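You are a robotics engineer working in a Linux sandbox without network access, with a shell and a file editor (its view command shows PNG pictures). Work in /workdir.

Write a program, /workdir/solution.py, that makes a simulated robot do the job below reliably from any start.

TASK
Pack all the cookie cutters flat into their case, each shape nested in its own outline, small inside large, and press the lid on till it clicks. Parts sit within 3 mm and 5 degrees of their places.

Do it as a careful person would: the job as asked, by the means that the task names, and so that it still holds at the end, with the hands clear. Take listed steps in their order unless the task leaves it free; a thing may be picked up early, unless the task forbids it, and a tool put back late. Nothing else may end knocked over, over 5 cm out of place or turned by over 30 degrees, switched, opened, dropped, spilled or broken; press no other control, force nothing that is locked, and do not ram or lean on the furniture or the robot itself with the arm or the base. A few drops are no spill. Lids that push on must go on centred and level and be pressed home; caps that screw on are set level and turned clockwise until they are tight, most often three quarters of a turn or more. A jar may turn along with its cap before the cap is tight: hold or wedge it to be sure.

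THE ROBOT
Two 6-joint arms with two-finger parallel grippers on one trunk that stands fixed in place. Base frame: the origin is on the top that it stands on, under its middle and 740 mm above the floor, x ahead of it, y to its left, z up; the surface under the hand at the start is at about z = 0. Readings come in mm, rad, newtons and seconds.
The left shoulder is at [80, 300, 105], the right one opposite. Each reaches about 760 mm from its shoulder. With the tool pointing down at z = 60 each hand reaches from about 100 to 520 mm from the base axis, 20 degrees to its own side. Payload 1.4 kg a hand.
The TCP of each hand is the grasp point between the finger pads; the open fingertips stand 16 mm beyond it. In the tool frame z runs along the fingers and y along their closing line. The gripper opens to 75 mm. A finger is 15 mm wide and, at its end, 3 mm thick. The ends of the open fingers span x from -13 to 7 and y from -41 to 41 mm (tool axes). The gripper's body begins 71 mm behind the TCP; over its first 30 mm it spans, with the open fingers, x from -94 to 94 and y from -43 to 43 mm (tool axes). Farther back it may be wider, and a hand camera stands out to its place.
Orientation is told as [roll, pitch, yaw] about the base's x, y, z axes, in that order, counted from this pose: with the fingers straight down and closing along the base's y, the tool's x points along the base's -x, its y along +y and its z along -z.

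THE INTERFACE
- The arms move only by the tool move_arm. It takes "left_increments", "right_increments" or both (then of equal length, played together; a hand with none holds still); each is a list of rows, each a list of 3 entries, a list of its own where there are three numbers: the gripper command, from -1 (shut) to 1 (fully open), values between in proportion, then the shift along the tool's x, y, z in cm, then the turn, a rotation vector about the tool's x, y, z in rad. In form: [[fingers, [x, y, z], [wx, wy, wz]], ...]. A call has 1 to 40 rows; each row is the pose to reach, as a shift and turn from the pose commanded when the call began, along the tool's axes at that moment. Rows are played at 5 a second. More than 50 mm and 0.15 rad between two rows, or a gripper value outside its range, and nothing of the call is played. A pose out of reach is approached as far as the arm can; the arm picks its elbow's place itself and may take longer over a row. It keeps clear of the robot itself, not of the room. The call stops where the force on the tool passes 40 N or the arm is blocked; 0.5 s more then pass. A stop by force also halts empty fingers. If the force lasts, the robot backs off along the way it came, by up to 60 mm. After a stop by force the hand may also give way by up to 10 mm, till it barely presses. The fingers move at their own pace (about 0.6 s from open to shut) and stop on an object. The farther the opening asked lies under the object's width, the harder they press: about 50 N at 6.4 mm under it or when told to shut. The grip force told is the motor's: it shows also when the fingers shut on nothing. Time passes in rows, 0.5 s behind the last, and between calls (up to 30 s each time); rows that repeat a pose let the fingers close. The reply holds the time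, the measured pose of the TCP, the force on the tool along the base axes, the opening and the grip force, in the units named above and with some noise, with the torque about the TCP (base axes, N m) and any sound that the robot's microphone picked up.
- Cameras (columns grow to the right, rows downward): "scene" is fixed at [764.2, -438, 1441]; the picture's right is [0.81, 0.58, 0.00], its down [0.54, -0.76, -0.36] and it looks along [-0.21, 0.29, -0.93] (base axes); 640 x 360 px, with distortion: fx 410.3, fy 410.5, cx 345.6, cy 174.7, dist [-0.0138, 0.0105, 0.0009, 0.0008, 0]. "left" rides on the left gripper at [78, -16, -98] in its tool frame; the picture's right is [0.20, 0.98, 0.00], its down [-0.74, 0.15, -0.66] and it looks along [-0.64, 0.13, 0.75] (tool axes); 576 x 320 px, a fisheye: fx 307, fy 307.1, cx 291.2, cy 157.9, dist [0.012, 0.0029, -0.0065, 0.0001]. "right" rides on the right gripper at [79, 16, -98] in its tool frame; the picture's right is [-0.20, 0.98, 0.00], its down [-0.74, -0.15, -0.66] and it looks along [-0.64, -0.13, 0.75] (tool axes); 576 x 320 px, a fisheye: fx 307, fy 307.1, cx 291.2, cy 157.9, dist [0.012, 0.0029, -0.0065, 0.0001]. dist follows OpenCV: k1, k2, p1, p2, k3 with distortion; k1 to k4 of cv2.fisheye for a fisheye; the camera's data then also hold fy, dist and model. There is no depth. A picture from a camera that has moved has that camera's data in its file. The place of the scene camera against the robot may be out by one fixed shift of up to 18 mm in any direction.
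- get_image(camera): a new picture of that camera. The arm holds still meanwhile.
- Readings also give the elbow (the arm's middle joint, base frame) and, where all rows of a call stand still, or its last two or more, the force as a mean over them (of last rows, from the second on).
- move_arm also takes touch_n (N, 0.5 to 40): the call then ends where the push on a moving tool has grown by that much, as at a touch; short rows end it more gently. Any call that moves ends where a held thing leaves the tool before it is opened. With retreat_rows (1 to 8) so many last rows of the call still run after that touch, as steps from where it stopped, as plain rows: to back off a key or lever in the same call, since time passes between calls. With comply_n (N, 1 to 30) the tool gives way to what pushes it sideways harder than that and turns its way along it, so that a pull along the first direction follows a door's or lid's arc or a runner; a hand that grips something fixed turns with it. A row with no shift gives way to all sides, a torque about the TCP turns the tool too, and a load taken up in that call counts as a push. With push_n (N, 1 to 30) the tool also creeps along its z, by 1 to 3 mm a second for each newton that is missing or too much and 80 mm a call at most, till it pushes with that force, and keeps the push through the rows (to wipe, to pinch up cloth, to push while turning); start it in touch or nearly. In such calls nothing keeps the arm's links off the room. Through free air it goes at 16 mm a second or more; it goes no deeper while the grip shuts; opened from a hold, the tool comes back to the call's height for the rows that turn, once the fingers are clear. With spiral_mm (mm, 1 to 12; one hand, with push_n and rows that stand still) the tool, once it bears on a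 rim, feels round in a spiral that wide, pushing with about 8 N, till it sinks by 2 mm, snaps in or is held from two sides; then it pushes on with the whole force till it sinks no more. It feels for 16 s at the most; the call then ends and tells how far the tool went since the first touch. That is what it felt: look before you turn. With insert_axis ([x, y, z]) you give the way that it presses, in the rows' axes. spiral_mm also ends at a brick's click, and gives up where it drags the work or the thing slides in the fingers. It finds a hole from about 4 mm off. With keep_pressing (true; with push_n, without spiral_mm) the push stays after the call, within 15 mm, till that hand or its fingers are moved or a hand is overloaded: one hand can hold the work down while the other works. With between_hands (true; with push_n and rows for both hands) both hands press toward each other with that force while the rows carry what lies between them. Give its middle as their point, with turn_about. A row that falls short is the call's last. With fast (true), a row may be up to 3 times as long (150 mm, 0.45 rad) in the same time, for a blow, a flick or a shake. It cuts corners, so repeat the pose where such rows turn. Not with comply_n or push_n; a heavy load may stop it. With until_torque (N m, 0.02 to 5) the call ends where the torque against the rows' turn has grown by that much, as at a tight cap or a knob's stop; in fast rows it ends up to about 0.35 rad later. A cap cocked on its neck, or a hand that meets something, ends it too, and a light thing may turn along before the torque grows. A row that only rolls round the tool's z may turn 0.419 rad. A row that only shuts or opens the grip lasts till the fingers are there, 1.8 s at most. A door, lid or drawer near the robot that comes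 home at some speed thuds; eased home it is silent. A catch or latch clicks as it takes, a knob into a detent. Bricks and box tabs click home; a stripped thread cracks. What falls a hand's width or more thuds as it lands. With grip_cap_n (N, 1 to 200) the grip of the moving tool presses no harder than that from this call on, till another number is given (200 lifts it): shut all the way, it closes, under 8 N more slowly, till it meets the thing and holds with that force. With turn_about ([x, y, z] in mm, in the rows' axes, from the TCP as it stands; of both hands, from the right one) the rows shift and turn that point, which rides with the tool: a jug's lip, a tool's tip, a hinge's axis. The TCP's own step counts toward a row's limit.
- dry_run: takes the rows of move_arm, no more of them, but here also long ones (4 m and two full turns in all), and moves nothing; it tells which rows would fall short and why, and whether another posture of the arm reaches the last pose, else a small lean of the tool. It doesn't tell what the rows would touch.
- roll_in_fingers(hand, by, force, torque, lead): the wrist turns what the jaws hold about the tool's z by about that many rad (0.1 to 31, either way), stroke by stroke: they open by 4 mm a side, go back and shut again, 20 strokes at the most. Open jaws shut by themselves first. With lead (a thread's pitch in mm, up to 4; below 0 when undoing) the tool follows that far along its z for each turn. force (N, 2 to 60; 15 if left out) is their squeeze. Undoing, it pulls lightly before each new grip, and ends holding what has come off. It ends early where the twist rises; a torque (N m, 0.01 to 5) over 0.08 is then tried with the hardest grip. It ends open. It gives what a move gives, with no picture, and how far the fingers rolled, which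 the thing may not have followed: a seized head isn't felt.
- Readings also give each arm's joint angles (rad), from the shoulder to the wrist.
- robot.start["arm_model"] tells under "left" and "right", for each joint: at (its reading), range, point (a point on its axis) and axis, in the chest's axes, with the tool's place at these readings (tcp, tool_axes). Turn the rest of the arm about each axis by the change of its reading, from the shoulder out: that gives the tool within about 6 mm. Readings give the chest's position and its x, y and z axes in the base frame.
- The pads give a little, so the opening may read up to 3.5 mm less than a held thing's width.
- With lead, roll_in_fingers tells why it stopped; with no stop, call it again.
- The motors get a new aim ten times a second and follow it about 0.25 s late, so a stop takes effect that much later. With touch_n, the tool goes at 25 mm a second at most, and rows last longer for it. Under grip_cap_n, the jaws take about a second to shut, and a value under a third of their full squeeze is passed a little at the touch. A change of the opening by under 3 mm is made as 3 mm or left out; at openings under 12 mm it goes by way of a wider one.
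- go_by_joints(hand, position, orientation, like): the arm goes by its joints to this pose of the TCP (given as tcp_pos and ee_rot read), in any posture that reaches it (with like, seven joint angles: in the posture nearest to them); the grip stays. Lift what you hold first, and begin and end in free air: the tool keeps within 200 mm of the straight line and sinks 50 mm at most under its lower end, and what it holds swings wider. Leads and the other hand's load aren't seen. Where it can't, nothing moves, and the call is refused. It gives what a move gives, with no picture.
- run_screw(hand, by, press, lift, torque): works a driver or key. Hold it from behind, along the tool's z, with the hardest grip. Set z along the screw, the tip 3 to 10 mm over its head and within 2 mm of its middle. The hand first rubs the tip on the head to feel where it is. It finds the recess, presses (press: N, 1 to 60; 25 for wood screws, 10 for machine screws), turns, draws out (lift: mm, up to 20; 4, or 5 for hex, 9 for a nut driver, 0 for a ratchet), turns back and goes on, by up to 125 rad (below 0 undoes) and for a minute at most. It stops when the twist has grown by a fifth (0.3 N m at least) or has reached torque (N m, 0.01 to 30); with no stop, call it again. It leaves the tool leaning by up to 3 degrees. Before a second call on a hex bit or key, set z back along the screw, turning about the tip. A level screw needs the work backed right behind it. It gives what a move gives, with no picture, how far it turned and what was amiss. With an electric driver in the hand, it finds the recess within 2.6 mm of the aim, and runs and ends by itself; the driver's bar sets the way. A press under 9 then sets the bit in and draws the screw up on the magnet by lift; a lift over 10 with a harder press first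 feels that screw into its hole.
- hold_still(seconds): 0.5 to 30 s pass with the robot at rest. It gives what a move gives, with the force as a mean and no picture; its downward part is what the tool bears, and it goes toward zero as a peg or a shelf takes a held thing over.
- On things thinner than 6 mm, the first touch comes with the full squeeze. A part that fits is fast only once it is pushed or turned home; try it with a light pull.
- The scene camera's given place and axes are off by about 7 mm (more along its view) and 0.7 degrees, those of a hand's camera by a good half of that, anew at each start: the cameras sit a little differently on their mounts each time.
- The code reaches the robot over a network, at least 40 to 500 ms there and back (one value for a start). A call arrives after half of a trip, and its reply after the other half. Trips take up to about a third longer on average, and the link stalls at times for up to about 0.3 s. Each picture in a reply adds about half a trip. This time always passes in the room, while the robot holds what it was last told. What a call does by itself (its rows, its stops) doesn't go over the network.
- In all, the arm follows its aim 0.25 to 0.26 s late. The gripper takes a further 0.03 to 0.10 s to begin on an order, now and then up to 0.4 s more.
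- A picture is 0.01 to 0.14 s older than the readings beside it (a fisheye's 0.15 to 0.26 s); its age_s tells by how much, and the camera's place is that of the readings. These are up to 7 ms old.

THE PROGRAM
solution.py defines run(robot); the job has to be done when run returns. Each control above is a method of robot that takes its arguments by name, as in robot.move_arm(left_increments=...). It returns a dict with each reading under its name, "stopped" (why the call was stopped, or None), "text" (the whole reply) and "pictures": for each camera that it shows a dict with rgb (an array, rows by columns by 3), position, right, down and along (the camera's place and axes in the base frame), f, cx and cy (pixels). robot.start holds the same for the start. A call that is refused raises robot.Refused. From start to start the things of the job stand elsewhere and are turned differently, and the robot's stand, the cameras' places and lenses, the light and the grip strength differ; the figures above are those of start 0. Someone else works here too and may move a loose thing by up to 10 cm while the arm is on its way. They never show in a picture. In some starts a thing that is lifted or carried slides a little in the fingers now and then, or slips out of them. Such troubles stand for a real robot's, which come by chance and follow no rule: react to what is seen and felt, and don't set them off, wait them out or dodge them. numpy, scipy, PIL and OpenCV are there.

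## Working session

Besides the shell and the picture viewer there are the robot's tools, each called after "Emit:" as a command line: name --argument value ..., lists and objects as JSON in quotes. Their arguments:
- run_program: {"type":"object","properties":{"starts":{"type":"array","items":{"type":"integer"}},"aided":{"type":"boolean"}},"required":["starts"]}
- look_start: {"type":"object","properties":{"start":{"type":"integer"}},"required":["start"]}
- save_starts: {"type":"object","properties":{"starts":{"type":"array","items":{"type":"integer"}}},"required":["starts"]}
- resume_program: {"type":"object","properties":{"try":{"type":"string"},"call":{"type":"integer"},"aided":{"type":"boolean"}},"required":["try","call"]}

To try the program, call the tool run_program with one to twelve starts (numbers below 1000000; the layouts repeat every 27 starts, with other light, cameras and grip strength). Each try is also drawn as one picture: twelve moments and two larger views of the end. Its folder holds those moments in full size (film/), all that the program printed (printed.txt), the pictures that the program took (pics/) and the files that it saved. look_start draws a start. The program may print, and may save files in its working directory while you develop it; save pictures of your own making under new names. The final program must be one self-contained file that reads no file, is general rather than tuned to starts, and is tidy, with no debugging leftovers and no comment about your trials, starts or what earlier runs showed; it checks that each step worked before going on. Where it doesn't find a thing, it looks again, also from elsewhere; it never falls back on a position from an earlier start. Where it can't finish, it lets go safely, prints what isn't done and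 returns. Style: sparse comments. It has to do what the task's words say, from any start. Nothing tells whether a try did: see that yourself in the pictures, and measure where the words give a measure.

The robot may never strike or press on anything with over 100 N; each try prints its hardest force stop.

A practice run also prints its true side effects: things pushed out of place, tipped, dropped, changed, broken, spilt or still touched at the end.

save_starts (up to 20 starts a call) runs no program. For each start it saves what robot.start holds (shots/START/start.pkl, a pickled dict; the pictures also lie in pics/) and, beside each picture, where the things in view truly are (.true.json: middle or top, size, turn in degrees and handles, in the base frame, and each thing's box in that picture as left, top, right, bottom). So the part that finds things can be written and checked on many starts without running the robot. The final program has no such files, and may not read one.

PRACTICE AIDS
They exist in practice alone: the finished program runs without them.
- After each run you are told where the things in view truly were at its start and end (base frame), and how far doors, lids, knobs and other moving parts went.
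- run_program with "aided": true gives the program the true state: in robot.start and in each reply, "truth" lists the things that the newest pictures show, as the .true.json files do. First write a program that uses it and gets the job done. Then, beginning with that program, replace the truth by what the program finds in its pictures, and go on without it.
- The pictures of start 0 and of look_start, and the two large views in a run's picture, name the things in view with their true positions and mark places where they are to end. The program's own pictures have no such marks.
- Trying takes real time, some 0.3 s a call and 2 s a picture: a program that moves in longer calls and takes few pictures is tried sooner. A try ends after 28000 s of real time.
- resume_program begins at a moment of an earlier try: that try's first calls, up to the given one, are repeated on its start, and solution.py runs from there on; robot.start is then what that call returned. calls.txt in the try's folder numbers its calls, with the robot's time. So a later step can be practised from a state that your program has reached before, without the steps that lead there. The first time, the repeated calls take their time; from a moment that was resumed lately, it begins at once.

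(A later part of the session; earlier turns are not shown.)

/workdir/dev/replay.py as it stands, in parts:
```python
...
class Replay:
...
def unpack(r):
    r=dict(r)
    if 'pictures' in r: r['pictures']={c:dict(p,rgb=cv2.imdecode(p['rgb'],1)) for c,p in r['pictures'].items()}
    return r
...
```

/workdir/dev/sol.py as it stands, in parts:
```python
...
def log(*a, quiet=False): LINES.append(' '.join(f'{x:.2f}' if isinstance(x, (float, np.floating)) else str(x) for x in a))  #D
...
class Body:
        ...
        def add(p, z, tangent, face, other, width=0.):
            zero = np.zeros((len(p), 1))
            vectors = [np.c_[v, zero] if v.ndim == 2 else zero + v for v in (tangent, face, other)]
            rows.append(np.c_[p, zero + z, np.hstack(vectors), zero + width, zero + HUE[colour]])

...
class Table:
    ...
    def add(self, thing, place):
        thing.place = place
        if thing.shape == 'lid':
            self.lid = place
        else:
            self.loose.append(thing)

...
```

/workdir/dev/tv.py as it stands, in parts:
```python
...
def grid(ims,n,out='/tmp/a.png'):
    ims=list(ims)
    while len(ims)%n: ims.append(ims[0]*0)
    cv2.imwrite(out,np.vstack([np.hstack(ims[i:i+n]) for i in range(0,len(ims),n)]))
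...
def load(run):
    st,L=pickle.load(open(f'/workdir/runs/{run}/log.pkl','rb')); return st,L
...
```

```bash
cd /workdir && cat > dev/stops.py <<'E'
import sys,pickle,re
for run in sys.argv[1:]:
    start,L=pickle.load(open(f'/workdir/runs/{run}/log.pkl','rb'))
    seen=set()
    for k,e in enumerate(L):
        if 'refused' in e: print(run,k+1,e['call'],'REFUSED',e['refused'][:200]); continue
        t=e['r'].get('text','')
        extra=[l for l in t.split('\n') if not re.match(r'(time_s|left_|right_|chest)',l) and l.strip()]
        if e['call']!='get_image' and (extra or e['r'].get('stopped')):
            s=' | '.join(extra)[:330]
            key=re.sub(r'[\d.-]+','',s)
            if key in seen: continue
            seen.add(key); print(run,k+1,e['call'],e['r'].get('stopped'),s)
E
python3 dev/stops.py 013_start22 013_start24 013_start6 013_start3
```

```text
013_start22 2 move_arm None left joints allow a turn about the tool's z of: [2.094, -2.269]
013_start22 4 move_arm None right joints allow a turn about the tool's z of: [2.094, -2.094]
013_start22 90 move_arm None left hand out of reach, approached as far as the arm can: row 6 (row 6: the arm would meet the robot's body; short by 6.0 mm and 0.017 rad) | left joints allow a turn about the tool's z of: [0.175, -0.698]
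013_start24 2 move_arm None left joints allow a turn about the tool's z of: [2.094, -2.094]
013_start24 4 move_arm None right joints allow a turn about the tool's z of: [2.094, -2.094]
013_start24 12 dry_run None every row is in reach
013_start24 133 dry_run None right hand would fall short: row 9, 10, 11, 12, 13, 14 (row 9: the arm would meet the robot's body; short by 3.0 mm and 0.157 rad; no clear posture reaches the last pose from here; it does with the tool turned by [0.262, -0.017, 0.0] rad about the base axes)
013_start24 134 dry_run None right hand would fall short: row 16 (row 16: the arm would meet the robot's body; short by 28.0 mm and 0.0 rad; no clear posture reaches the last pose from here; it does with the tool turned by [0.506, 0.122, 0.0] rad about the base axes)
013_start24 135 dry_run None right hand would fall short: row 9, 10, 11, 12, 13, 14, 15, 16, 17 (row 9: the arm would meet the robot's body; short by 2.0 mm and 0.105 rad; no clear posture reaches the last pose from here; it does with the tool turned by [0.227, -0.14, 0.0] rad about the base axes)
013_start24 136 dry_run None right hand would fall short: row 9, 10, 11, 12, 13, 14, 15 (row 9: the arm would meet the robot's body; short by 2.0 mm and 0.122 rad; no clear posture reaches the last pose from here; it does with the tool turned by [0.244, -0.07, 0.0] rad about the base axes)
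013_start24 681 move_arm None right hand out of reach, approached as far as the arm can: row 16 (row 16: the arm would meet the robot's body; short by 4.0 mm and 0.035 rad) | right joints allow a turn about the tool's z of: [0.0, -2.269]
013_start6 2 move_arm None left joints allow a turn about the tool's z of: [2.094, -2.094]
013_start6 4 move_arm None right joints allow a turn about the tool's z of: [2.269, -2.094]
013_start6 7 move_arm stopped in row 6 (left hand): the arm was blocked (hand on something outside); the commanded pose is now the measured one left joints allow a turn about the tool's z of: [2.269, -2.269] | the left forearm leant on something, up to 16 N | stops so far: 1 | stopped in row 6 (left hand): the arm was blocked (hand on something outside); the commanded pose is now the measured one
013_start6 8 move_arm None right joints allow a turn about the tool's z of: [2.094, -2.094] | stops so far: 1
013_start6 149 move_arm None right hand out of reach, approached as far as the arm can: row 1 (row 1: the arm can't take that pose from this posture; short by 3.0 mm and 0.017 rad) | right joints allow a turn about the tool's z of: [0.698, -1.745] | stops so far: 1
013_start6 151 go_by_joints None stops so far: 1
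013_start3 2 move_arm None left joints allow a turn about the tool's z of: [2.094, -2.269]
013_start3 4 move_arm None right joints allow a turn about the tool's z of: [2.094, -2.094]
013_start3 287 dry_run None every row is in reach
```

```bash
cd /workdir && ls runs/013_start6 runs/013_start6/pics | head -30; python3 - <<'E'
import pickle,numpy as np
start,L=pickle.load(open('/workdir/runs/013_start6/log.pkl','rb'))
for k in range(0,10):
    e=L[k]; r=e['r']
    print(k+1,e['call'],r.get('left_tcp_pos'),r.get('left_joint angles'),r.get('left_elbow'),r.get('left_force'))
print(L[6]['kw'])
E
```

```text
runs/013_start6:
calls.txt
film
film.png
log.pkl
log.txt
pics
printed.txt
solution.py

runs/013_start6/pics:
000_left.json
000_left.png
000_right.json
000_right.png
000_scene.json
000_scene.png
006_scene.json
006_scene.png
011_right.json
011_right.png
014_right.json
014_right.png
015_scene.json
015_scene.png
018_right.json
018_right.png
020_right.json
020_right.png
023_right.json
1 go_by_joints [397.5, 294.0, 114.4] [0.01, 0.438, 0.0, 1.332, 1.382, 1.559, 0.014] [192.2, 298.9, 343.8] [0.1, -1.1, -0.8]
2 move_arm [266.7, 300.5, 114.8] [-0.002, -0.089, 0.0, 1.95, 1.271, 1.571, 0.0] [57.1, 299.9, 368.0] [1.7, -0.3, 1.0]
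3 go_by_joints [266.7, 300.5, 114.7] [-0.002, -0.089, 0.0, 1.95, 1.271, 1.571, 0.0] [57.1, 299.9, 368.0] [1.4, -0.1, 1.7]
4 move_arm [266.7, 300.6, 114.6] [-0.002, -0.089, 0.0, 1.95, 1.271, 1.571, 0.0] [56.1, 300.0, 368.2] [2.2, -1.5, 0.7]
5 get_image None None None None
6 go_by_joints [266.5, 300.1, 114.6] [-0.002, -0.089, 0.0, 1.95, 1.271, 1.569, 0.0] [56.9, 300.1, 367.9] [0.1, 0.2, 0.0]
7 move_arm [236.9, 346.5, 115.0] [-0.311, -0.204, 0.0, 2.044, 1.269, 1.504, -0.024] [27.9, 289.9, 363.9] [0.3, 0.4, -1.3]
8 move_arm [237.1, 346.1, 115.0] [-0.309, -0.204, 0.0, 2.044, 1.269, 1.504, -0.024] [27.9, 289.9, 363.9] [0.2, -0.2, 0.0]
9 get_image None None None None
10 move_arm [237.0, 346.0, 115.0] [-0.309, -0.204, 0.0, 2.044, 1.269, 1.504, -0.024] [27.9, 289.9, 363.9] [0.3, 0.4, 0.0]
{'left_increments': [[1.0, [1.3307915450229557, 1.4698051185555356, -0.023271861357511626], [0.0010476421298874327, 0.005798413936599788, -0.09931712098115315]], [1.0, [2.478844065173587, 2.9906146529018884, 0.02309889643317149], [0.0012002619225651942, 0.009530682150796789, -0.19872580602448667]], [1.0, [3.6199441900195497, 4.6979097194719035, 0.0976780495467338], [0.0009218345546259209, 0.012393882498020755, -0.2981759970103077]], [1.0, [4.78605806950726, 6.436245856110321, 0.16815301302130764], [0.000754198319532279, 0.015165607277460176, -0.3976287314975527]], [1.0, [5.847655956045349, 7.990383544630225, 0.22786961330275374], [0.0005999571422647751, 0.017581610869784207, -0.4970911537949999]], [1.0, [6.913879090054493, 9.544562184372307, 0.2829777338827341], [0.00045644653348093006, 0.019867873643030366, -0.5965567068441118]], [1.0, [6.913879090054493, 9.544562184372307, 0.2829777338827341], [0.00045644653348093006, 0.019867873643030366, -0.5965567068441118]], [1.0, [6.913879090054493, 9.544562184372307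, 0.2829777338827341], [0.00045644653348093006, 0.019867873643030366, -0.5965567068441118]]]}
```

```bash
cd /workdir && ls shots/6 shots/6/pics; sed -n 1,30p runs/013_start6/log.txt | cut -c1-200
```

```text
shots/6:
pics
start.pkl

shots/6/pics:
000_left.json
000_left.png
000_left.true.json
000_right.json
000_right.png
000_right.true.json
000_scene.json
000_scene.png
000_scene.true.json
survey 0 0 0 0 1 1 1 2 2 2 2 3 [0. 0.]
follow [ -0.5 -17.4  -3.    4.7  -0.2   0.1] [ 1 -1  1 -1 -1  1]
follow [ 3.1 -4.2 -3.7  3.8  1.8  2.2] [-1 -1  1 -1  1 -1]
#5 scene
survey 0 0 0 0 1 1 1 2 2 2 2 3 [0. 0.]
STOP time_s: 10.7
left_tcp_pos: [236.9, 346.5, 115.0]
left_ee_rot: [-0.065, -0.035, 0.286]
left_force: [0.3, 0.4, -1.3]
left_wrist_torque: [0.06, -0.04, -0.03]
left_finger_gap: 74.9
left_grasp_force: 0.0
left_joint angles: [-0.311, -0.204, 0.0, 2.044, 1.269, 1.504, -0.024]
left_elbow: [27.9, 289.9, 363.9]
right_tcp_pos: [267.2, -299.7, 112.1]
right_ee_rot: [0.0, 0.003, -0.002]
right_force: [-0.6, 0.2, 
follow [-291.6    1.2  -24.2  -17.5   66.2   24.4] [ 1 -1  1  1  0  1]
follow [  3.9  17.6 -36.7  18.6 -11.6  11.3] [ 1  1 -1  1 -1 -1]
#9 right
tips False [0. 0. 0.]
case 0.83 445 [  1.7  -5.5   2.2  26.1 -10.4 -86.9]
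follow [ -2.3  14.  -42.5  21.5 -17.3  -2. ] [ 1  1 -1  1  1  1]
#11 right
tips False [-0.1  0.  -0.4]
case 0.81 424 [-1.3 -1.9  0.2 -0.9  2.8  1.9]
#12 scene
survey 0 0 0 0 1 1 1 2 2 2 2 3 1 [ -3.2 -13.7]
follow [ -8.4  16.9 -26.   15.9 -12.8   5.3] [ 1 -1  1 -1 -1 -1]
#14 right
```

View /workdir/runs/013_start6/pics/006_scene.png

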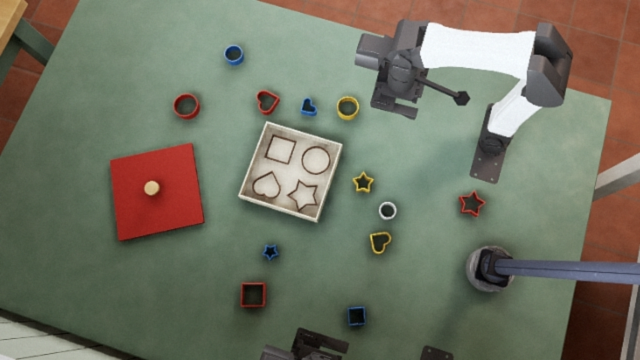

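View /workdir/runs/013_start6/film.png

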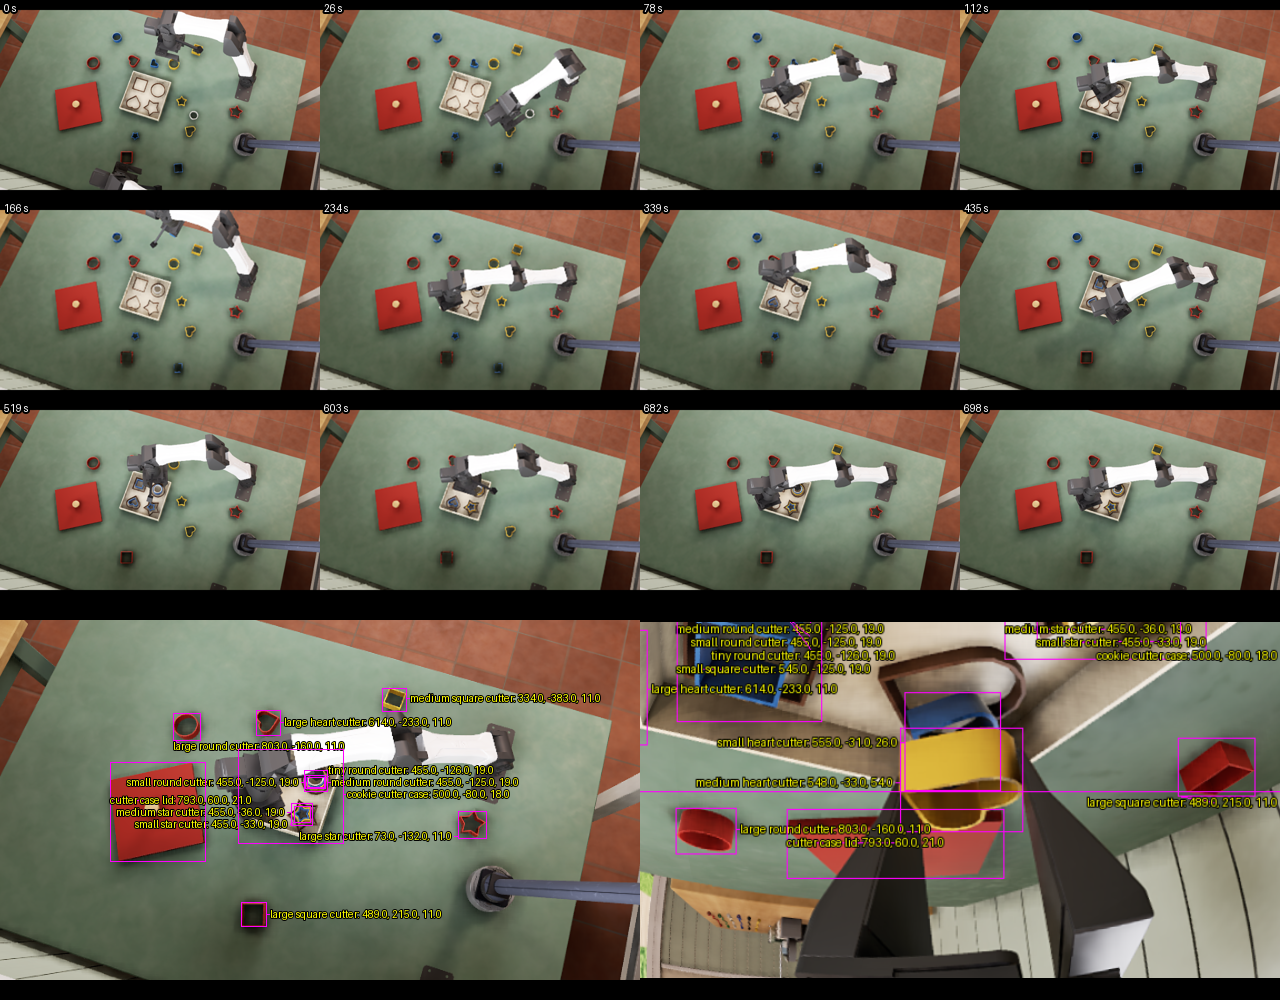

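```bash
cd /workdir && python3 - <<'E'
import cv2,numpy as np
ims=[]
for s in range(27):
    im=cv2.resize(cv2.imread(f'shots/{s}/pics/000_scene.png'),(384,216),interpolation=cv2.INTER_AREA)
    cv2.putText(im,str(s),(5,20),0,.7,(0,255,255),2); ims.append(im)
ims+= [ims[0]*0]*3
cv2.imwrite('/tmp/m.png',np.vstack([np.hstack(ims[i*5:i*5+5]) for i in range(6)]))
E
cat dev/tv.py dev/t_plan.py dev/lay.py
```

```text
from sol import *
import pickle
np.set_printoptions(precision=2,suppress=True,linewidth=200)
def pics(run):
    st,log=pickle.load(open(f'/workdir/runs/{run}/log.pkl','rb'))
    return st,[e for e in log if 'pic' in e]
def finger_mask(P):
    im=np.array([p['pic']['rgb'] for p in P]).astype(float); m=(np.percentile(im.max(3),85,axis=0)<85)&(np.median(im.max(3)-im.min(3),axis=0)<16)
    return cv2.dilate(m.astype(np.uint8),np.ones((9,9),np.uint8)).astype(np.float32)
def canvas(v,sc=3): return cv2.resize(v.rgb[...,::-1].clip(0,255).astype(np.uint8),None,fx=sc,fy=sc,interpolation=cv2.INTER_CUBIC)
def dots(im,uv,col,sc=3,r=14):
    for p in uv: cv2.circle(im,tuple(int(x) for x in((p+.5)*sc*16-8)),r,col,-1,cv2.LINE_AA,4)
    return im
def draw(v,body,T,others=(),sc=3,im=None,reach=2):
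    if im is None: im=canvas(v,sc)
    dots(im,v.samples(body,T,others)[1],(255,255,0),sc); 
    if reach: dots(im,v.edges(body,T,reach,others)[1],(255,0,255),sc,10)
    return im
def crop(im,c,h,sc=3):
    u=(np.array(c)*sc).astype(int); im=cv2.copyMakeBorder(im,2000,2000,2000,2000,0); return im[u[1]+2000-h:u[1]+2000+h,u[0]+2000-h:u[0]+2000+h].copy()
def grid(ims,n,out='/tmp/a.png'):
    ims=list(ims)
    while len(ims)%n: ims.append(ims[0]*0)
    cv2.imwrite(out,np.vstack([np.hstack(ims[i:i+n]) for i in range(0,len(ims),n)]))
def true_pose(t): return flat(*t['centre'][:2],np.radians(t['yaw']))
def load(run):
    st,L=pickle.load(open(f'/workdir/runs/{run}/log.pkl','rb')); return st,L
def shots(L,tag=None):
    last=None; out=[]
    for e in L:
        if e['call']=='get_image':
            if tag is None or e['tag'].startswith(tag): out.append(dict(pic=e['r']['pictures'][e['kw']['camera']],cam=e['kw']['camera'],last=last,tag=e['tag'],truth=e['r'].get('truth')))
        elif 'right_tcp_pos' in e['r']: last=e['r']
    return out
class Dummy:
    def __init__(s,st): s.start=st
from lay import *
import sys,time
def world(s):
    st=start(s); T=layout(s); side='left' if s==22 else 'right'
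    arm=Arm(Dummy(st),side); idle=Arm(Dummy(st),'right' if s==22 else 'left'); idle.q=idle.angles(hand_pose(260,idle.chain.base[1],110,0,0)); tb=Table()
    tb.update(TopView(View(st['pictures']['scene']),np.vstack([POLE,arm.balls(arm.q),idle.balls(idle.motor)])))
    tb.case=true_pose(T['cookie cutter case']) if 'cookie cutter case' in T else flat(*tb.case[:2,3],-PI/4); tb.lid=true_pose(T['cutter case lid'])
    tb.loose=[Cutter(SIZES.index(n.split()[0]),true_pose(t),n.split()[1]) for n,t in T.items() if n.endswith('cutter')]
    return arm,tb,Planner(arm,idle,tb)
if __name__=='__main__':
  for s in [int(a) for a in sys.argv[1:]] or range(27):
    arm,tb,P=world(s); o=[]; t0=time.time()
    home=arm.angles(P.viewpoints(np.r_[tb.case[:2,3],10])[0])
    for c in sorted(tb.loose,key=lambda c:-c.level):
        pk=P.picks(c,c.place); az,r=P.polar(c.place[:2,3]); vp=P.viewpoints(np.r_[c.place[:2,3],11])
        if not vp: o.append(f'NOVIEW {c} r{r:.0f}')
        if not pk:
            pk=P.pinches(c); free=P.pinches(c,tb.loose); o.append(f'{"pinch" if pk else "NONE"} {c} r{r:.0f} '+' '.join(f'{tilt_of(g[0].open@DOWN):.2f}' for g in (pk,free) if g))
        if pk and P.route(home,arm.angles(c.place@inv(pk[0].open))) is None: o.append(f'NOROUTE {c} r{r:.0f}')
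        tb.loose.remove(c); tb.nests[c.shape].append(Cutter(c.level,tb.seat(c.shape),c.shape))
    print(s,f'{time.time()-t0:.0f}s','; '.join(o).replace(' cutter',''),flush=True)
from tv import *
import json,glob
def layout(s):
    T={}
    for f in glob.glob(f'/workdir/shots/{s}/pics/*.true.json'):
        for t in json.load(open(f))['things']: T[t['name']]=t
    return T
def start(s): return pickle.load(open(f'/workdir/shots/{s}/start.pkl','rb'))
if __name__=='__main__':
  st=start(0); c=Chain(st,'right'); print(c.low,c.high); c=Chain(st,'left'); print(c.low,c.high)
  for s in range(27):
    T=layout(s); o=[]
    sg=-1 if s==22 else 1
    for n,t in T.items():
        p=np.array(t['centre'][:2]); r=norm(p-[60,-300*sg]); l=norm(p-[60,300*sg])
        if 'lid' in n or 'case' in n: o.insert(0,f"{n[-4:]} {p} {t['yaw']:.0f} r{r:.0f}")
        elif n.endswith('cutter') and (r>650 or r<170): o.append(f"{n[:-7]} {p} r{r:.0f} l{l:.0f}")
    print(s,len([n for n in T if n.endswith('cutter')]),[n for n in T if 'cutter' not in n],'; '.join(o))
```

View /tmp/m.png

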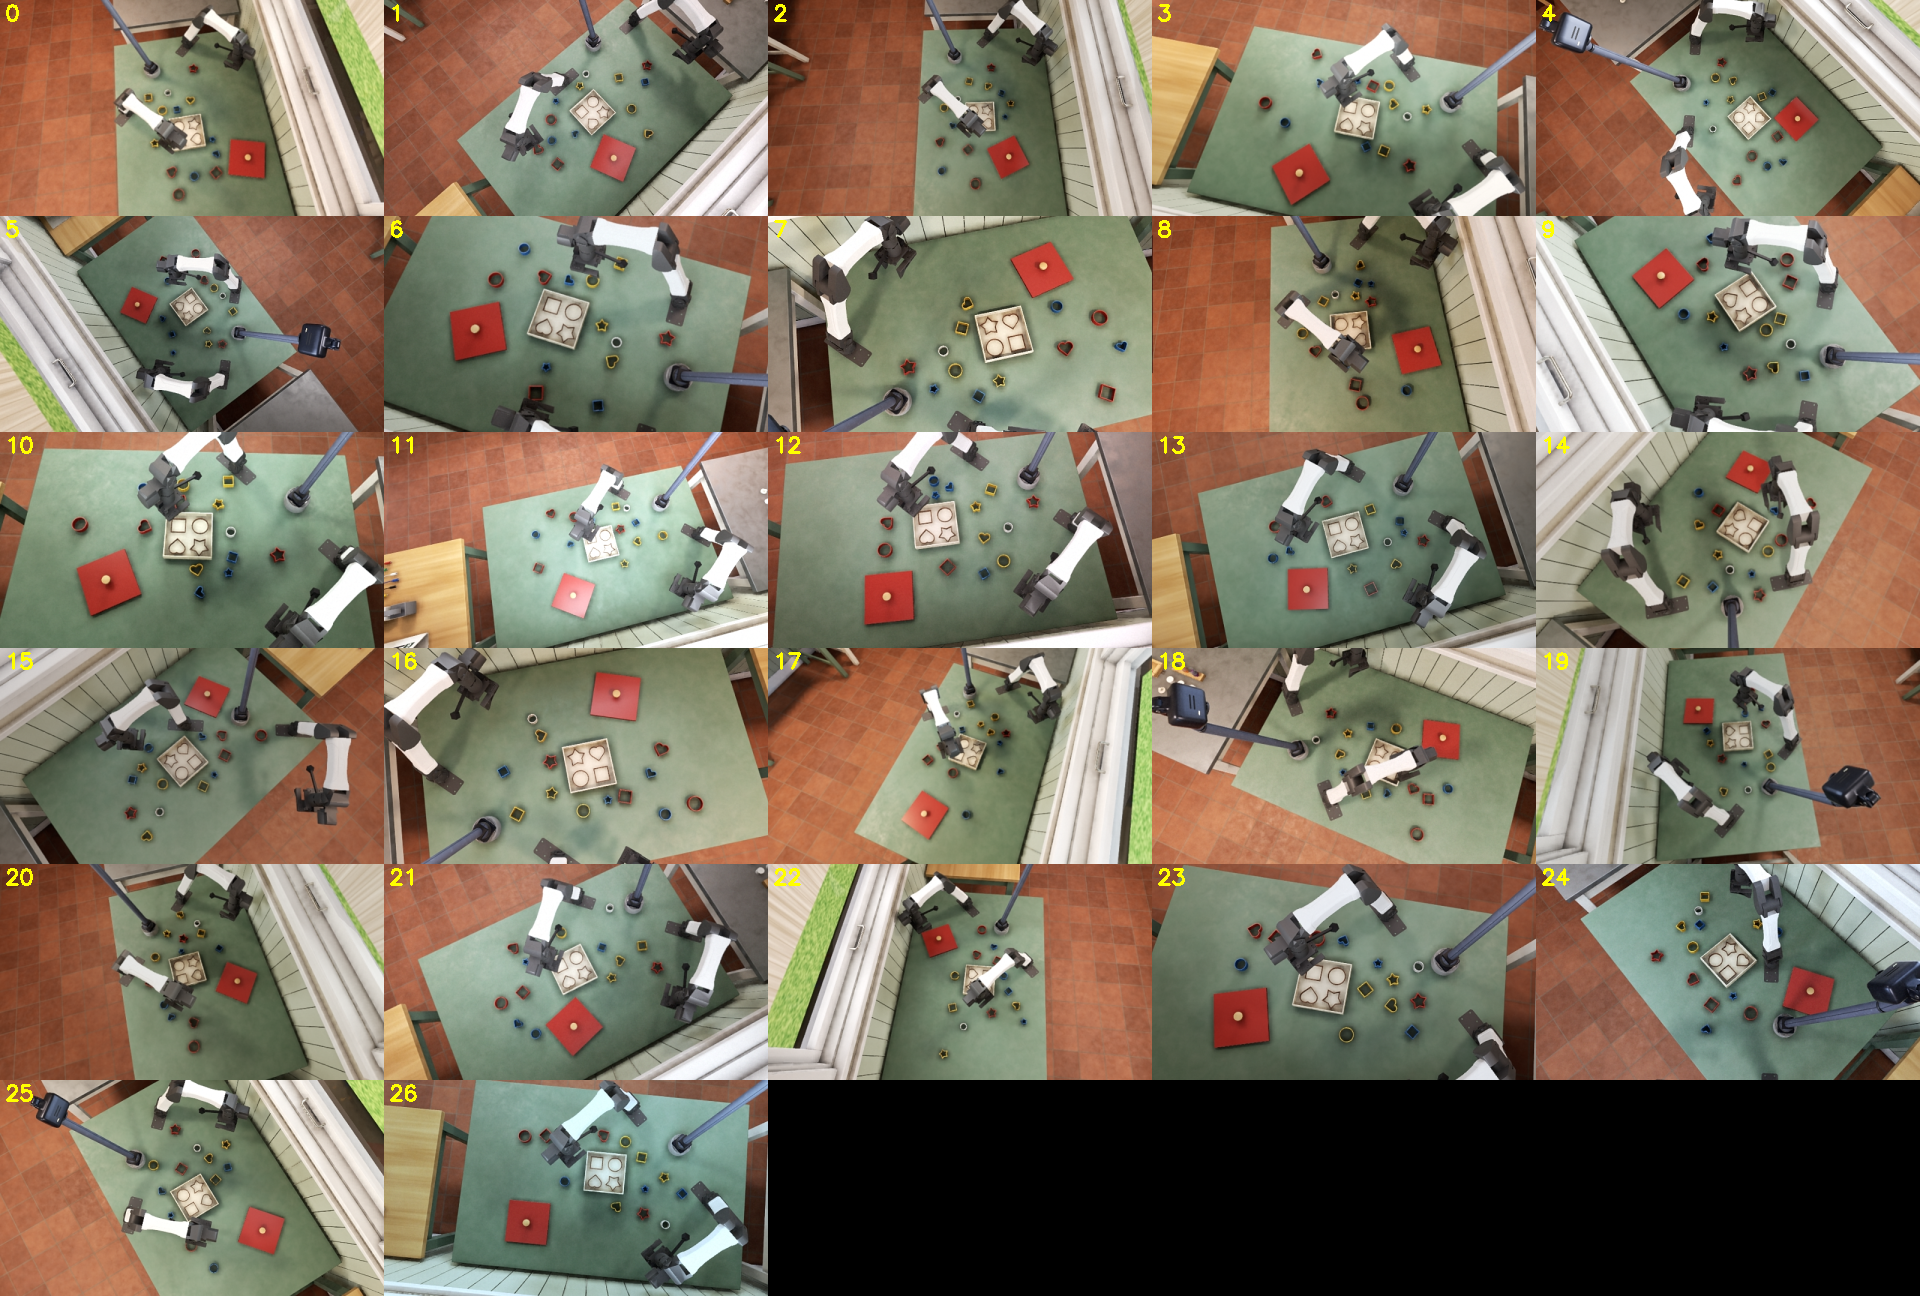

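```bash
cd /workdir/runs && grep -n -v '^nudge\|^follow\|^case\|^steady\|^survey\|^left\|^right' 013_start6/log.txt | cut -c1-140 | sed 's/  */ /g' | awk -F: '($1>=225 && $1<=262) || ($1>=385 && $1<=425) || ($1>=715 && $1<=790)'
```

```text
229:#143 right
230:held 0.93 53 [ 0.9 0.4 0.4 29.4 -49.6 -4.3]
232:line up 8.50 [ 3.7 2.5 8.6 25. -23.4 0.2] 9.83
238:STOP time_s: 234.6
251:low trouble the arm was stopped
252:TROUBLE the arm was stopped
254:#152 scene
256:aside [343.3 3.3] 1
258:#155 right
259:held 0.93 53 [ -0.3 -0.2 -1.7 -38.2 47.3 -9. ]
261:put down [ -0.7 -2. 3. 0.1 -10.2 2.3]
385: inner [0.2]
386:#229 scene
389:#231 right
390:spot 2 [485.5 118.3] [('star', 0.97, 83), ('star', 0.97, 83), ('star', 0.97, 83), ('star', 0.3, 25), ('star', 0.46, 38)]
391:pick small star cutter [483.5 109.9 -0.4] cost 51.75 q [840.4 951.1 910.1 689.9 307. 499.6]
393:#233 right
394:again 0.90 72 [ -1.2 0.6 0.6 -0.9 16.4 -13.3]
396:#235 right
397:again 0.64 51 [-0. -0.1 -0. 2.6 27.9 20.7]
398:again 0.64 51 [-0. -0. -0. 5. 28. 22.2]
399:TROUBLE the small star cutter is not where it was
401:#237 scene
404:#239 right
405:spot 2 [482.5 110.1] [('star', 0.95, 81), ('star', 0.95, 81), ('star', 0.95, 81), ('star', 0.41, 34), ('star', 0.34, 28)]
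406:pick small star cutter [483. 110.1 0.6] cost 51.66 q [841. 946.7 910. 692.8 303.8 498.2]
408:#241 right
409:again 0.93 75 [ -0.5 -0.2 -1.4 -0.2 17.2 -13.8]
411:#243 right
412:again 0.65 52 [-0. 0.3 0. 3.2 11.6 14.1]
413:again 0.66 53 [-0. 0.3 0. 2.8 10.8 13. ]
414:TROUBLE the small star cutter is not where it was
416:#245 scene
419:#247 right
420:spot 2 [483.2 110.1] [('star', 0.96, 82), ('star', 0.96, 82), ('star', 0.96, 82), ('star', 0.4, 33), ('star', 0.32, 26)]
421:pick small star cutter [484. 110.8 0.4] cost 51.69 q [840.1 953.5 897.2 701. 301.2 498.4]
423:#249 right
424:again 0.90 73 [ -0.8 -0.5 -0.9 -1.3 14.8 -20.8]
715:#407 right
718:passed 5.00 [ -0. 0.1 2.9 -10.2 38.2 0. ]
720:#410 right
722:CHECK medium round cutter 0.94 0.99 [0. 0.1] [ 0.1 0.1 -0.9 0.3 15.9 122. ]
723: nest 3 0.80 0.81 59 [ 0.4 -0.8 -0.3 -1. 9.3 818.5]
724: nest 2 0.61 0.65 34 [ 0.6 0.5 -0.3 5.4 0.7 2534.2]
725: inner [0.9 0.6 0.1]
726:#411 scene
729:#413 right
730:spot 1 [251.5 12.1] [('heart', 0.94, 120), ('heart', 0.94, 119)]
731:pick medium heart cutter [256.6 13. 0.5] cost 3.50 q [ 930.2 289.6 1891. 741.7 -393.5 -1042.8]
733:#415 right
734:again 0.98 105 [-0.3 2.3 0.6 1.3 3.2 2.8]
736:#417 right
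737:again 0.99 91 [-0.3 0.5 0. 7.8 5.4 2.1]
738:at grasp [-1.4 -1.5 -1.7 -1.3 7. -9.6]
740:at grasp [-0.7 0.3 -0.8 6.8 1.6 -2.6]
741:take medium heart cutter 44.76 43.90
743:#421 right
744:held 1.00 68 [ -0.3 -0.4 1.7 -5.6 0.5 -10.8]
745:aside [266.2 19.2] 1
747:#423 right
748:held 0.99 66 [ 0.4 0.3 -0.3 -2.6 -1.9 -7.4]
750:put down [-0.3 0.7 0.9 1.7 -0.6 4.3]
752:pick medium heart cutter [265.9 19.9 0. ] cost 3.53 q [1040.8 243.7 1969.4 498.7 78.6 255.2]
754:#428 right
755:again 0.94 101 [0.7 0.8 0.7 2.1 6.7 8.9]
757:#430 right
758:again 1.00 92 [-0.9 -0.6 0.1 -0.6 9.1 -2.7]
759:at grasp [ 0.8 0.6 1. 1.5 -2.1 4.5]
760:at grasp [ 0.8 0.6 1. 1.5 -2.1 4.5]
761:take medium heart cutter 44.76 43.90
763:#433 right
765:held 0.71 55 [ 2.7 1.5 -1.7 29.6 -33.8 4.7]
767:#435 right
768:held 0.91 62 [ -3.7 -2.2 2.6 -30.4 39.6 -12.4]
770: nest 2 0.85 0.74 70 [-1.4 -0.1 -0.4 -2.7 4.7 16.9]
771:line up 25.50 [ 1. 1.7 20. -23.5 6.5 -28.6] 13.06
775:#440 right
776:held 0.99 67 [ 0.1 0. 0.2 12.6 -16.2 -0.2]
778: nest 2 0.38 0.00 11 [ 0.5 1. 0. -0.3 0.1 53.8]
779:TROUBLE the small heart cutter does not show in its pocket
781:#442 scene
784:#444 right
785:held 1.00 68 [ 0.1 0.1 -0.1 0.7 -1. -2.9]
787: nest 2 0.12 0.02 10 [-3.6 -1. -0. 0. -0.6 21.5]
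788:TROUBLE the small heart cutter does not show in its pocket
790:#446 scene
```

```bash
cd /workdir/runs && sed -n '771,776p' 013_start6/log.txt | sed 's/  */ /g'; cd ../dev; python3 - <<'E'
from replay import *
import tv
from tv import grid
np.set_printoptions(precision=1,suppress=True,linewidth=200)
R=Replay('013_start6')
ims=[]
for n in (235,433,435,440):
    r=unpack(R.L[n-1]['r']); im=r['pictures']['right']['rgb'][...,::-1]; ims.append(im)
grid(ims,2)
for n in range(434,441):
    e=R.L[n-1]; r=e['r']; print(n,e['call'],r.get('right_tcp_pos'),r.get('right_ee_rot'),r.get('right_force'), r.get('right_joint angles'))
    for t in r.get('truth',[]):
        if 'heart' in t['name'] and 'large' not in t['name']: print('   ',t['name'],t['centre'],t['yaw'],t.get('tilt'))
E
```

```text
line up 25.50 [ 1. 1.7 20. -23.5 6.5 -28.6] 13.06
follow [ 2.2 8.6 6.1 0.8 4.9 -3.9] [-1 -1 1 -1 -1 -1]
nudge [ 0. -6.9 0. -6.1 0. 0. ] [ 2. -12.2 3.4 -5.4 0.4 0.7] [ 0. 50.1 0. 13.1 0. 0. ]
nudge [ 0. 3.5 0. -3.3 0. 0. ] [ 1.2 0.7 1.8 -3.6 -0. 0.1] [ 0. 42.2 0. 14. 0. 0. ]
#440 right
held 0.99 67 [ 0.1 0. 0.2 12.6 -16.2 -0.2]
434 move_arm [537.7, -31.6, 80.9] [0.016, -0.435, 0.752] [-3.0, -0.6, 0.9] [0.494, 1.094, 0.0, 0.344, 1.286, 1.447, -0.236]
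    medium heart cutter [545.0, -33.0, 64.0] 0.0 1
    small heart cutter [544.0, -34.0, 19.0] 1.0 0
435 get_image None None None None
    medium heart cutter [545.0, -33.0, 64.0] 0.0 1
    small heart cutter [544.0, -34.0, 19.0] 1.0 0
436 move_arm [535.0, -33.7, 56.9] [0.035, -0.405, 0.752] [8.2, 3.9, 1.5] [0.489, 1.049, 0.0, 0.525, 1.183, 1.433, -0.244]
    medium heart cutter [544.0, -34.0, 39.0] 0.0 1
    small heart cutter [545.0, -34.0, 19.0] 1.0 1
437 move_arm [534.7, -34.8, 56.8] [0.028, -0.44, 0.78] [9.1, 5.0, 0.7] [0.485, 0.958, 0.0, 0.705, 1.063, 1.421, -0.269]
    medium heart cutter [544.0, -34.0, 40.0] 2.0 1
    small heart cutter [546.0, -33.0, 20.0] 1.0 1
438 move_arm [535.3, -33.2, 62.5] [0.023, -0.452, 0.782] [2.5, 0.8, 1.6] [0.487, 0.946, 0.0, 0.709, 1.058, 1.421, -0.269]
    medium heart cutter [546.0, -34.0, 47.0] 2.0 2
    small heart cutter [547.0, -32.0, 27.0] 1.0 2
439 move_arm [535.3, -32.5, 61.7] [0.023, -0.454, 0.783] [-0.5, 0.5, -0.7] [0.489, 0.946, 0.0, 0.71, 1.054, 1.421, -0.269]
    medium heart cutter [546.0, -34.0, 46.0] 2.0 2
    small heart cutter [548.0, -32.0, 25.0] 1.0 3
440 get_image None None None None
    medium heart cutter [546.0, -34.0, 46.0] 2.0 2
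    small heart cutter [548.0, -32.0, 25.0] 1.0 3
```

View /tmp/a.png

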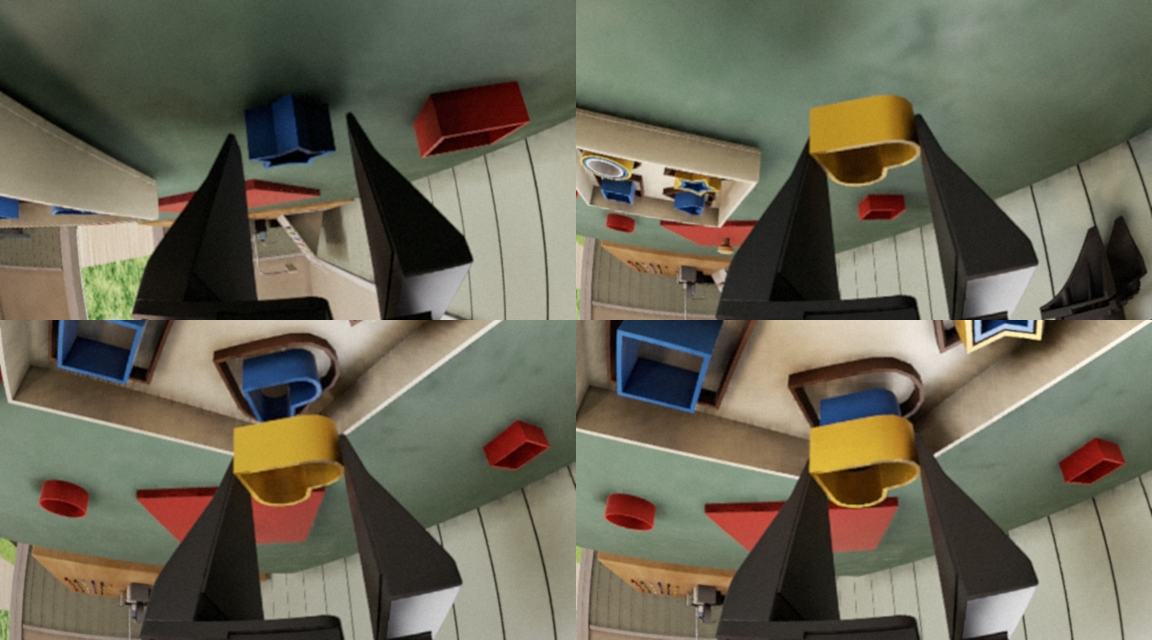

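```bash
cd /workdir/runs && grep -n -v '^nudge\|^follow\|^case\|^survey\|^left\|^right' 013_start24/log.txt | cut -c1-140 | sed 's/  */ /g' > /tmp/l.txt; grep -n TROUBLE /tmp/l.txt; grep -B32 -A12 'could not be lined' /tmp/l.txt | grep -v '#'; echo; grep -B8 -A22 'does not show' /tmp/l.txt
```

```text
127:214:TROUBLE the small blue cutter is not where it seemed to be
426:748:TROUBLE the medium square cutter could not be lined up
461:811:TROUBLE the small square cutter does not show in its pocket
665:held 0.83 92 [ 0.1 0. 0. 0.3 -1.7 2.1]
667: nest 2 0.92 0.92 49 [ -0.2 -1. -0.1 1.1 -0.1 -3137.2]
668:line up 25.50 [ -0. -0.2 -0.3 -11.7 8.6 4.8] 0.69
671:held 0.85 93 [ 0.3 0.3 0.3 0.1 -12.5 13.2]
673: nest 2 0.52 0.51 30 [ -0.2 -1.1 -0.1 0.1 -1.1 -3137.3]
674:passed 22.00 [-0.2 -0.6 18.6 8.4 -2.1 4.5]
676:held 0.85 93 [ 0. 0. 0. 0.1 -0.8 0.9]
678:line up 8.50 [ -0.1 -1.3 10.4 8.9 -15.4 23. ] 7.00
685:held 0.85 94 [ -0.4 -1.1 -0.7 -10.4 15.3 -13.8]
687:line up 8.50 [ -3.4 -8.6 7.2 22.7 -12.2 1.6] 17.49
694:held 0.83 92 [ 0. -0. 0. -1.1 -1.3 0.9]
696:line up 8.50 [ -4.4 -8.3 7.2 29. -12.3 1.8] 17.72
703:held 0.85 94 [ 0. 0.1 0.1 -1.6 -1.1 0.8]
705:line up 8.50 [ -4.5 -7.8 7.5 34.9 -16.9 10.4] 17.11
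712:held 0.81 91 [ 0. -0.1 0. -4.5 0.1 1.6]
714:line up 8.50 [ -4.5 -8.2 7.5 38.4 -21.3 -1.6] 17.75
721:held 0.79 89 [-0.1 -0.2 0. -7. 1.6 -1.2]
723:line up 8.50 [ -4.7 -8. 7.4 31.1 -17.9 4.2] 17.58
730:held 0.79 89 [-0. -0. 0.1 -3.9 2.1 -1.2]
732:line up 8.50 [ -4.5 -7.5 7.3 21.3 -12.5 -6.5] 16.58
739:held 0.80 90 [-0. -0.1 0. -3.2 1. -0.2]
741:line up 8.50 [ -4.4 -7.4 7.3 19.8 -12.1 -9.7] 16.27
747:low trouble the medium square cutter could not be lined up
748:TROUBLE the medium square cutter could not be lined up
754:held 0.79 89 [ 0.1 0.6 0.4 0.8 -0.8 -2.7]
756: nest 2 0.67 0.06 46 [ -0.1 -2.2 0.1 0.4 5.9 -3133.7]
757:line up 25.50 [ 0.3 3.2 9.2 8.7 -4.9 -16.9] 8.21
765:held 0.81 90 [ 0.1 0.1 0.1 0.8 -7.7 7.2]
767: nest 2 0.67 0.67 37 [ -0.4 -2.3 0. -2.4 0.5 -3137. ]
768:line up 25.50 [ 1.2 -0.3 0.4 7.5 -22.1 5.9] 2.44
772:held 0.79 89 [-0.1 -0. -0. 0.2 7.2 -6.1]
774: nest 2 0.71 0.67 39 [ -1.1 -2.3 0. -1.8 0.4 -3141. ]
--
1254:steady 0.72 0.77
1256:line up 8.50 [ 0.2 -0. 0.3 103. 56.5 -6.8] 3.70
1258:steady 0.71 0.77
1260:line up 8.50 [ 0.2 -0. 0.3 102.8 56.5 -6.8] 3.70
1265:steady 0.72 0.75
1267:passed 5.00 [ 0.3 -0.5 4.3 131.9 73.8 -8.8]
1269:steady 0.72 0.76
1271:line up 8.50 [ 0.3 -0.5 -4.2 131.7 73.9 -8.7] 5.51
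1276:steady 0.70 0.76
1278:line up 8.50 [ 0.4 -0.4 1. 115. 67.5 -13. ] 4.40
1284:steady 0.66 0.72
1286:line up 8.50 [ 0.2 -0. 1.1 119.1 68.2 -1.9] 4.35
1288:steady 0.68 0.71
1290:line up 8.50 [ 0.2 -0. 1.1 119. 68.1 -1.9] 4.35
1292:steady 0.68 0.70
1294:line up 8.50 [ 0.2 -0. 1.1 119.2 68.2 -1.8] 4.36
1296:steady 0.67 0.70
1298:line up 8.50 [ 0.2 -0. 1.1 119.3 68.3 -1.8] 4.36
1300:steady 0.68 0.72
1302:line up 8.50 [ 0.2 0. 1.1 118.8 68.3 -1.8] 4.35
1304:steady 0.67 0.72
1306:line up 8.50 [ 0.2 -0. 1.1 118.9 68.3 -1.8] 4.35
1307:low trouble the large star cutter could not be lined up
1311:CHECK large star cutter 0.71 0.74 [-0.3 0.1] [ -0.2 0.2 -1.2 19.4 12.5 -1278.8]
1312: nest 2 0.88 0.89 57 [ -0.2 -0.3 -0.2 1.1 -10.7 2508. ]
1313: nest 1 0.97 0.62 76 [ -1. -0.2 -0.4 8.2 6.5 -1269.3]
1314: inner [0.4 1. 0.7]
1317:PACKED 669
1320:lid 0.99 157 [-4.4 -4.7 5.4 38.6 -1. -1.2]
1321:pick lid [-109. -161.5 0. ] cost 0.22 q [2452. 5.5 2149.5 1000. 8.7 28.1]
1324:lid 0.99 144 [-0.2 0.8 1.1 17.4 4.1 1.8]

800:#428 right
801:steady 0.63 0.72
803: nest 2 0.92 0.92 49 [ -4.3 -3. -0.1 2.7 0.7 -3129.9]
804:line up 25.50 [ 0.4 0.3 -0.2 14.5 -6.8 8.8] 1.12
806:#430 right
807:steady 0.43 0.67
808:held 0.67 72 [ 0.2 0.6 2.1 -52.3 -1.5 2.3]
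810: nest 2 0.46 0.14 26 [ -4.7 -4.5 0. -0.8 1.2 3125.6]
811:TROUBLE the small square cutter does not show in its pocket
813:#432 scene
816:#434 right
817:steady 0.65 0.66
819: nest 2 0.98 0.14 59 [ -3. -6. -0.2 2.4 3. -3099. ]
820:line up 25.50 [ 3.7 6.2 6.4 11.9 -4.1 -42.2] 13.78
822:#436 right
823:steady 0.64 0.69
825: nest 2 0.89 0.88 51 [ -3.1 -6. -0.1 2.4 -0.5 -3104.6]
826:line up 25.50 [-0.4 1. 0.2 10.3 -2.4 6. ] 2.08
830:#440 right
831:steady 0.64 0.75
833: nest 2 0.85 0.84 47 [ -3.2 -6. 0. 1.7 -1. -3105. ]
834:line up 25.50 [-0. -0.5 0.3 3.9 -6.8 -4.2] 0.98
836:#442 right
837:steady 0.49 0.68
838:held 0.68 76 [ 1.2 -1.3 -2.5 29. -34.5 33.1]
840: nest 2 0.73 0.74 45 [ -3.1 -6. -0. 1.4 -2.4 -3101.8]
841:passed 22.00 [ 0.2 0.7 16.2 37.3 -23. 7.7]
842:#443 right
843:steady 0.68 0.68
845:line up 8.50 [ -1.6 -6.5 5.2 67.3 -56.7 77.1] 13.34
850:#448 right
--
937:line up 8.50 [ 0.2 0.2 1.4 -67.6 62.3 4.4] 3.05
939:#487 right
940:steady 0.51 0.71
941:held 0.71 61 [ -1. -0.3 7.6 1. 448.2 0. ]
943:passed 5.00 [ -0.4 -0.4 2.8 -86.4 78.4 4.4]
944:#488 right
945:steady 0.71 0.96
946:held 0.96 27 [ -5.7 1.9 -10.8 23.1 511.7 67.7]
947:low trouble the large square cutter does not show in the fingers
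949:#491 right
951:CHECK large square cutter 0.98 0.97 [ 0.4 -1.2] [ 0.4 -1.3 -1.2 30.3 -14.7 -3134.9]
952: nest 2 0.60 0.13 68 [ -1.6 -5.8 -0.1 5.6 5.5 -3138. ]
953: nest 1 0.99 0.18 92 [-0.6 -0. -0.4 9.4 -9.2 3.3]
954: inner [6. 0.6 1.3]
955:#492 scene
958:#494 right
959:spot 0 [155.4 -44.5] [('round', 0.94, 139)]
960:pick large round cutter [158.8 -46. 0.1] cost 0.98 q [1061.5 141.7 2075.5 953.8 3.4 1103.1]
962:#496 right
963:again 0.95 141 [-0.1 -0.3 0. 5.9 10. 38.2]
965:#498 right
966:again 0.95 139 [ -0.7 -0.2 0.5 7.9 10.7 -12.8]
967:at grasp [ 0.9 -0.3 -0.6 -3.2 -2.3 16.4]
968:at grasp [ 0.9 -0.3 -0.6 -3.2 -2.3 16.4]
969:take large round cutter 60.40 59.00
971:#501 right
972:held 0.94 117 [-0.6 -0.1 1. 7.6 4.8 0.4]
974:#503 right
975:held 0.86 106 [-0.2 -0. 0.2 1.9 5.8 -6.8]
977: nest 1 0.95 0.79 81 [ 0.2 0. -0.6 -12.5 6. 2425. ]
978:line up 25.50 [ 3.3 -3.1 9.7 1.2 9.4 0. ] 10.17
```

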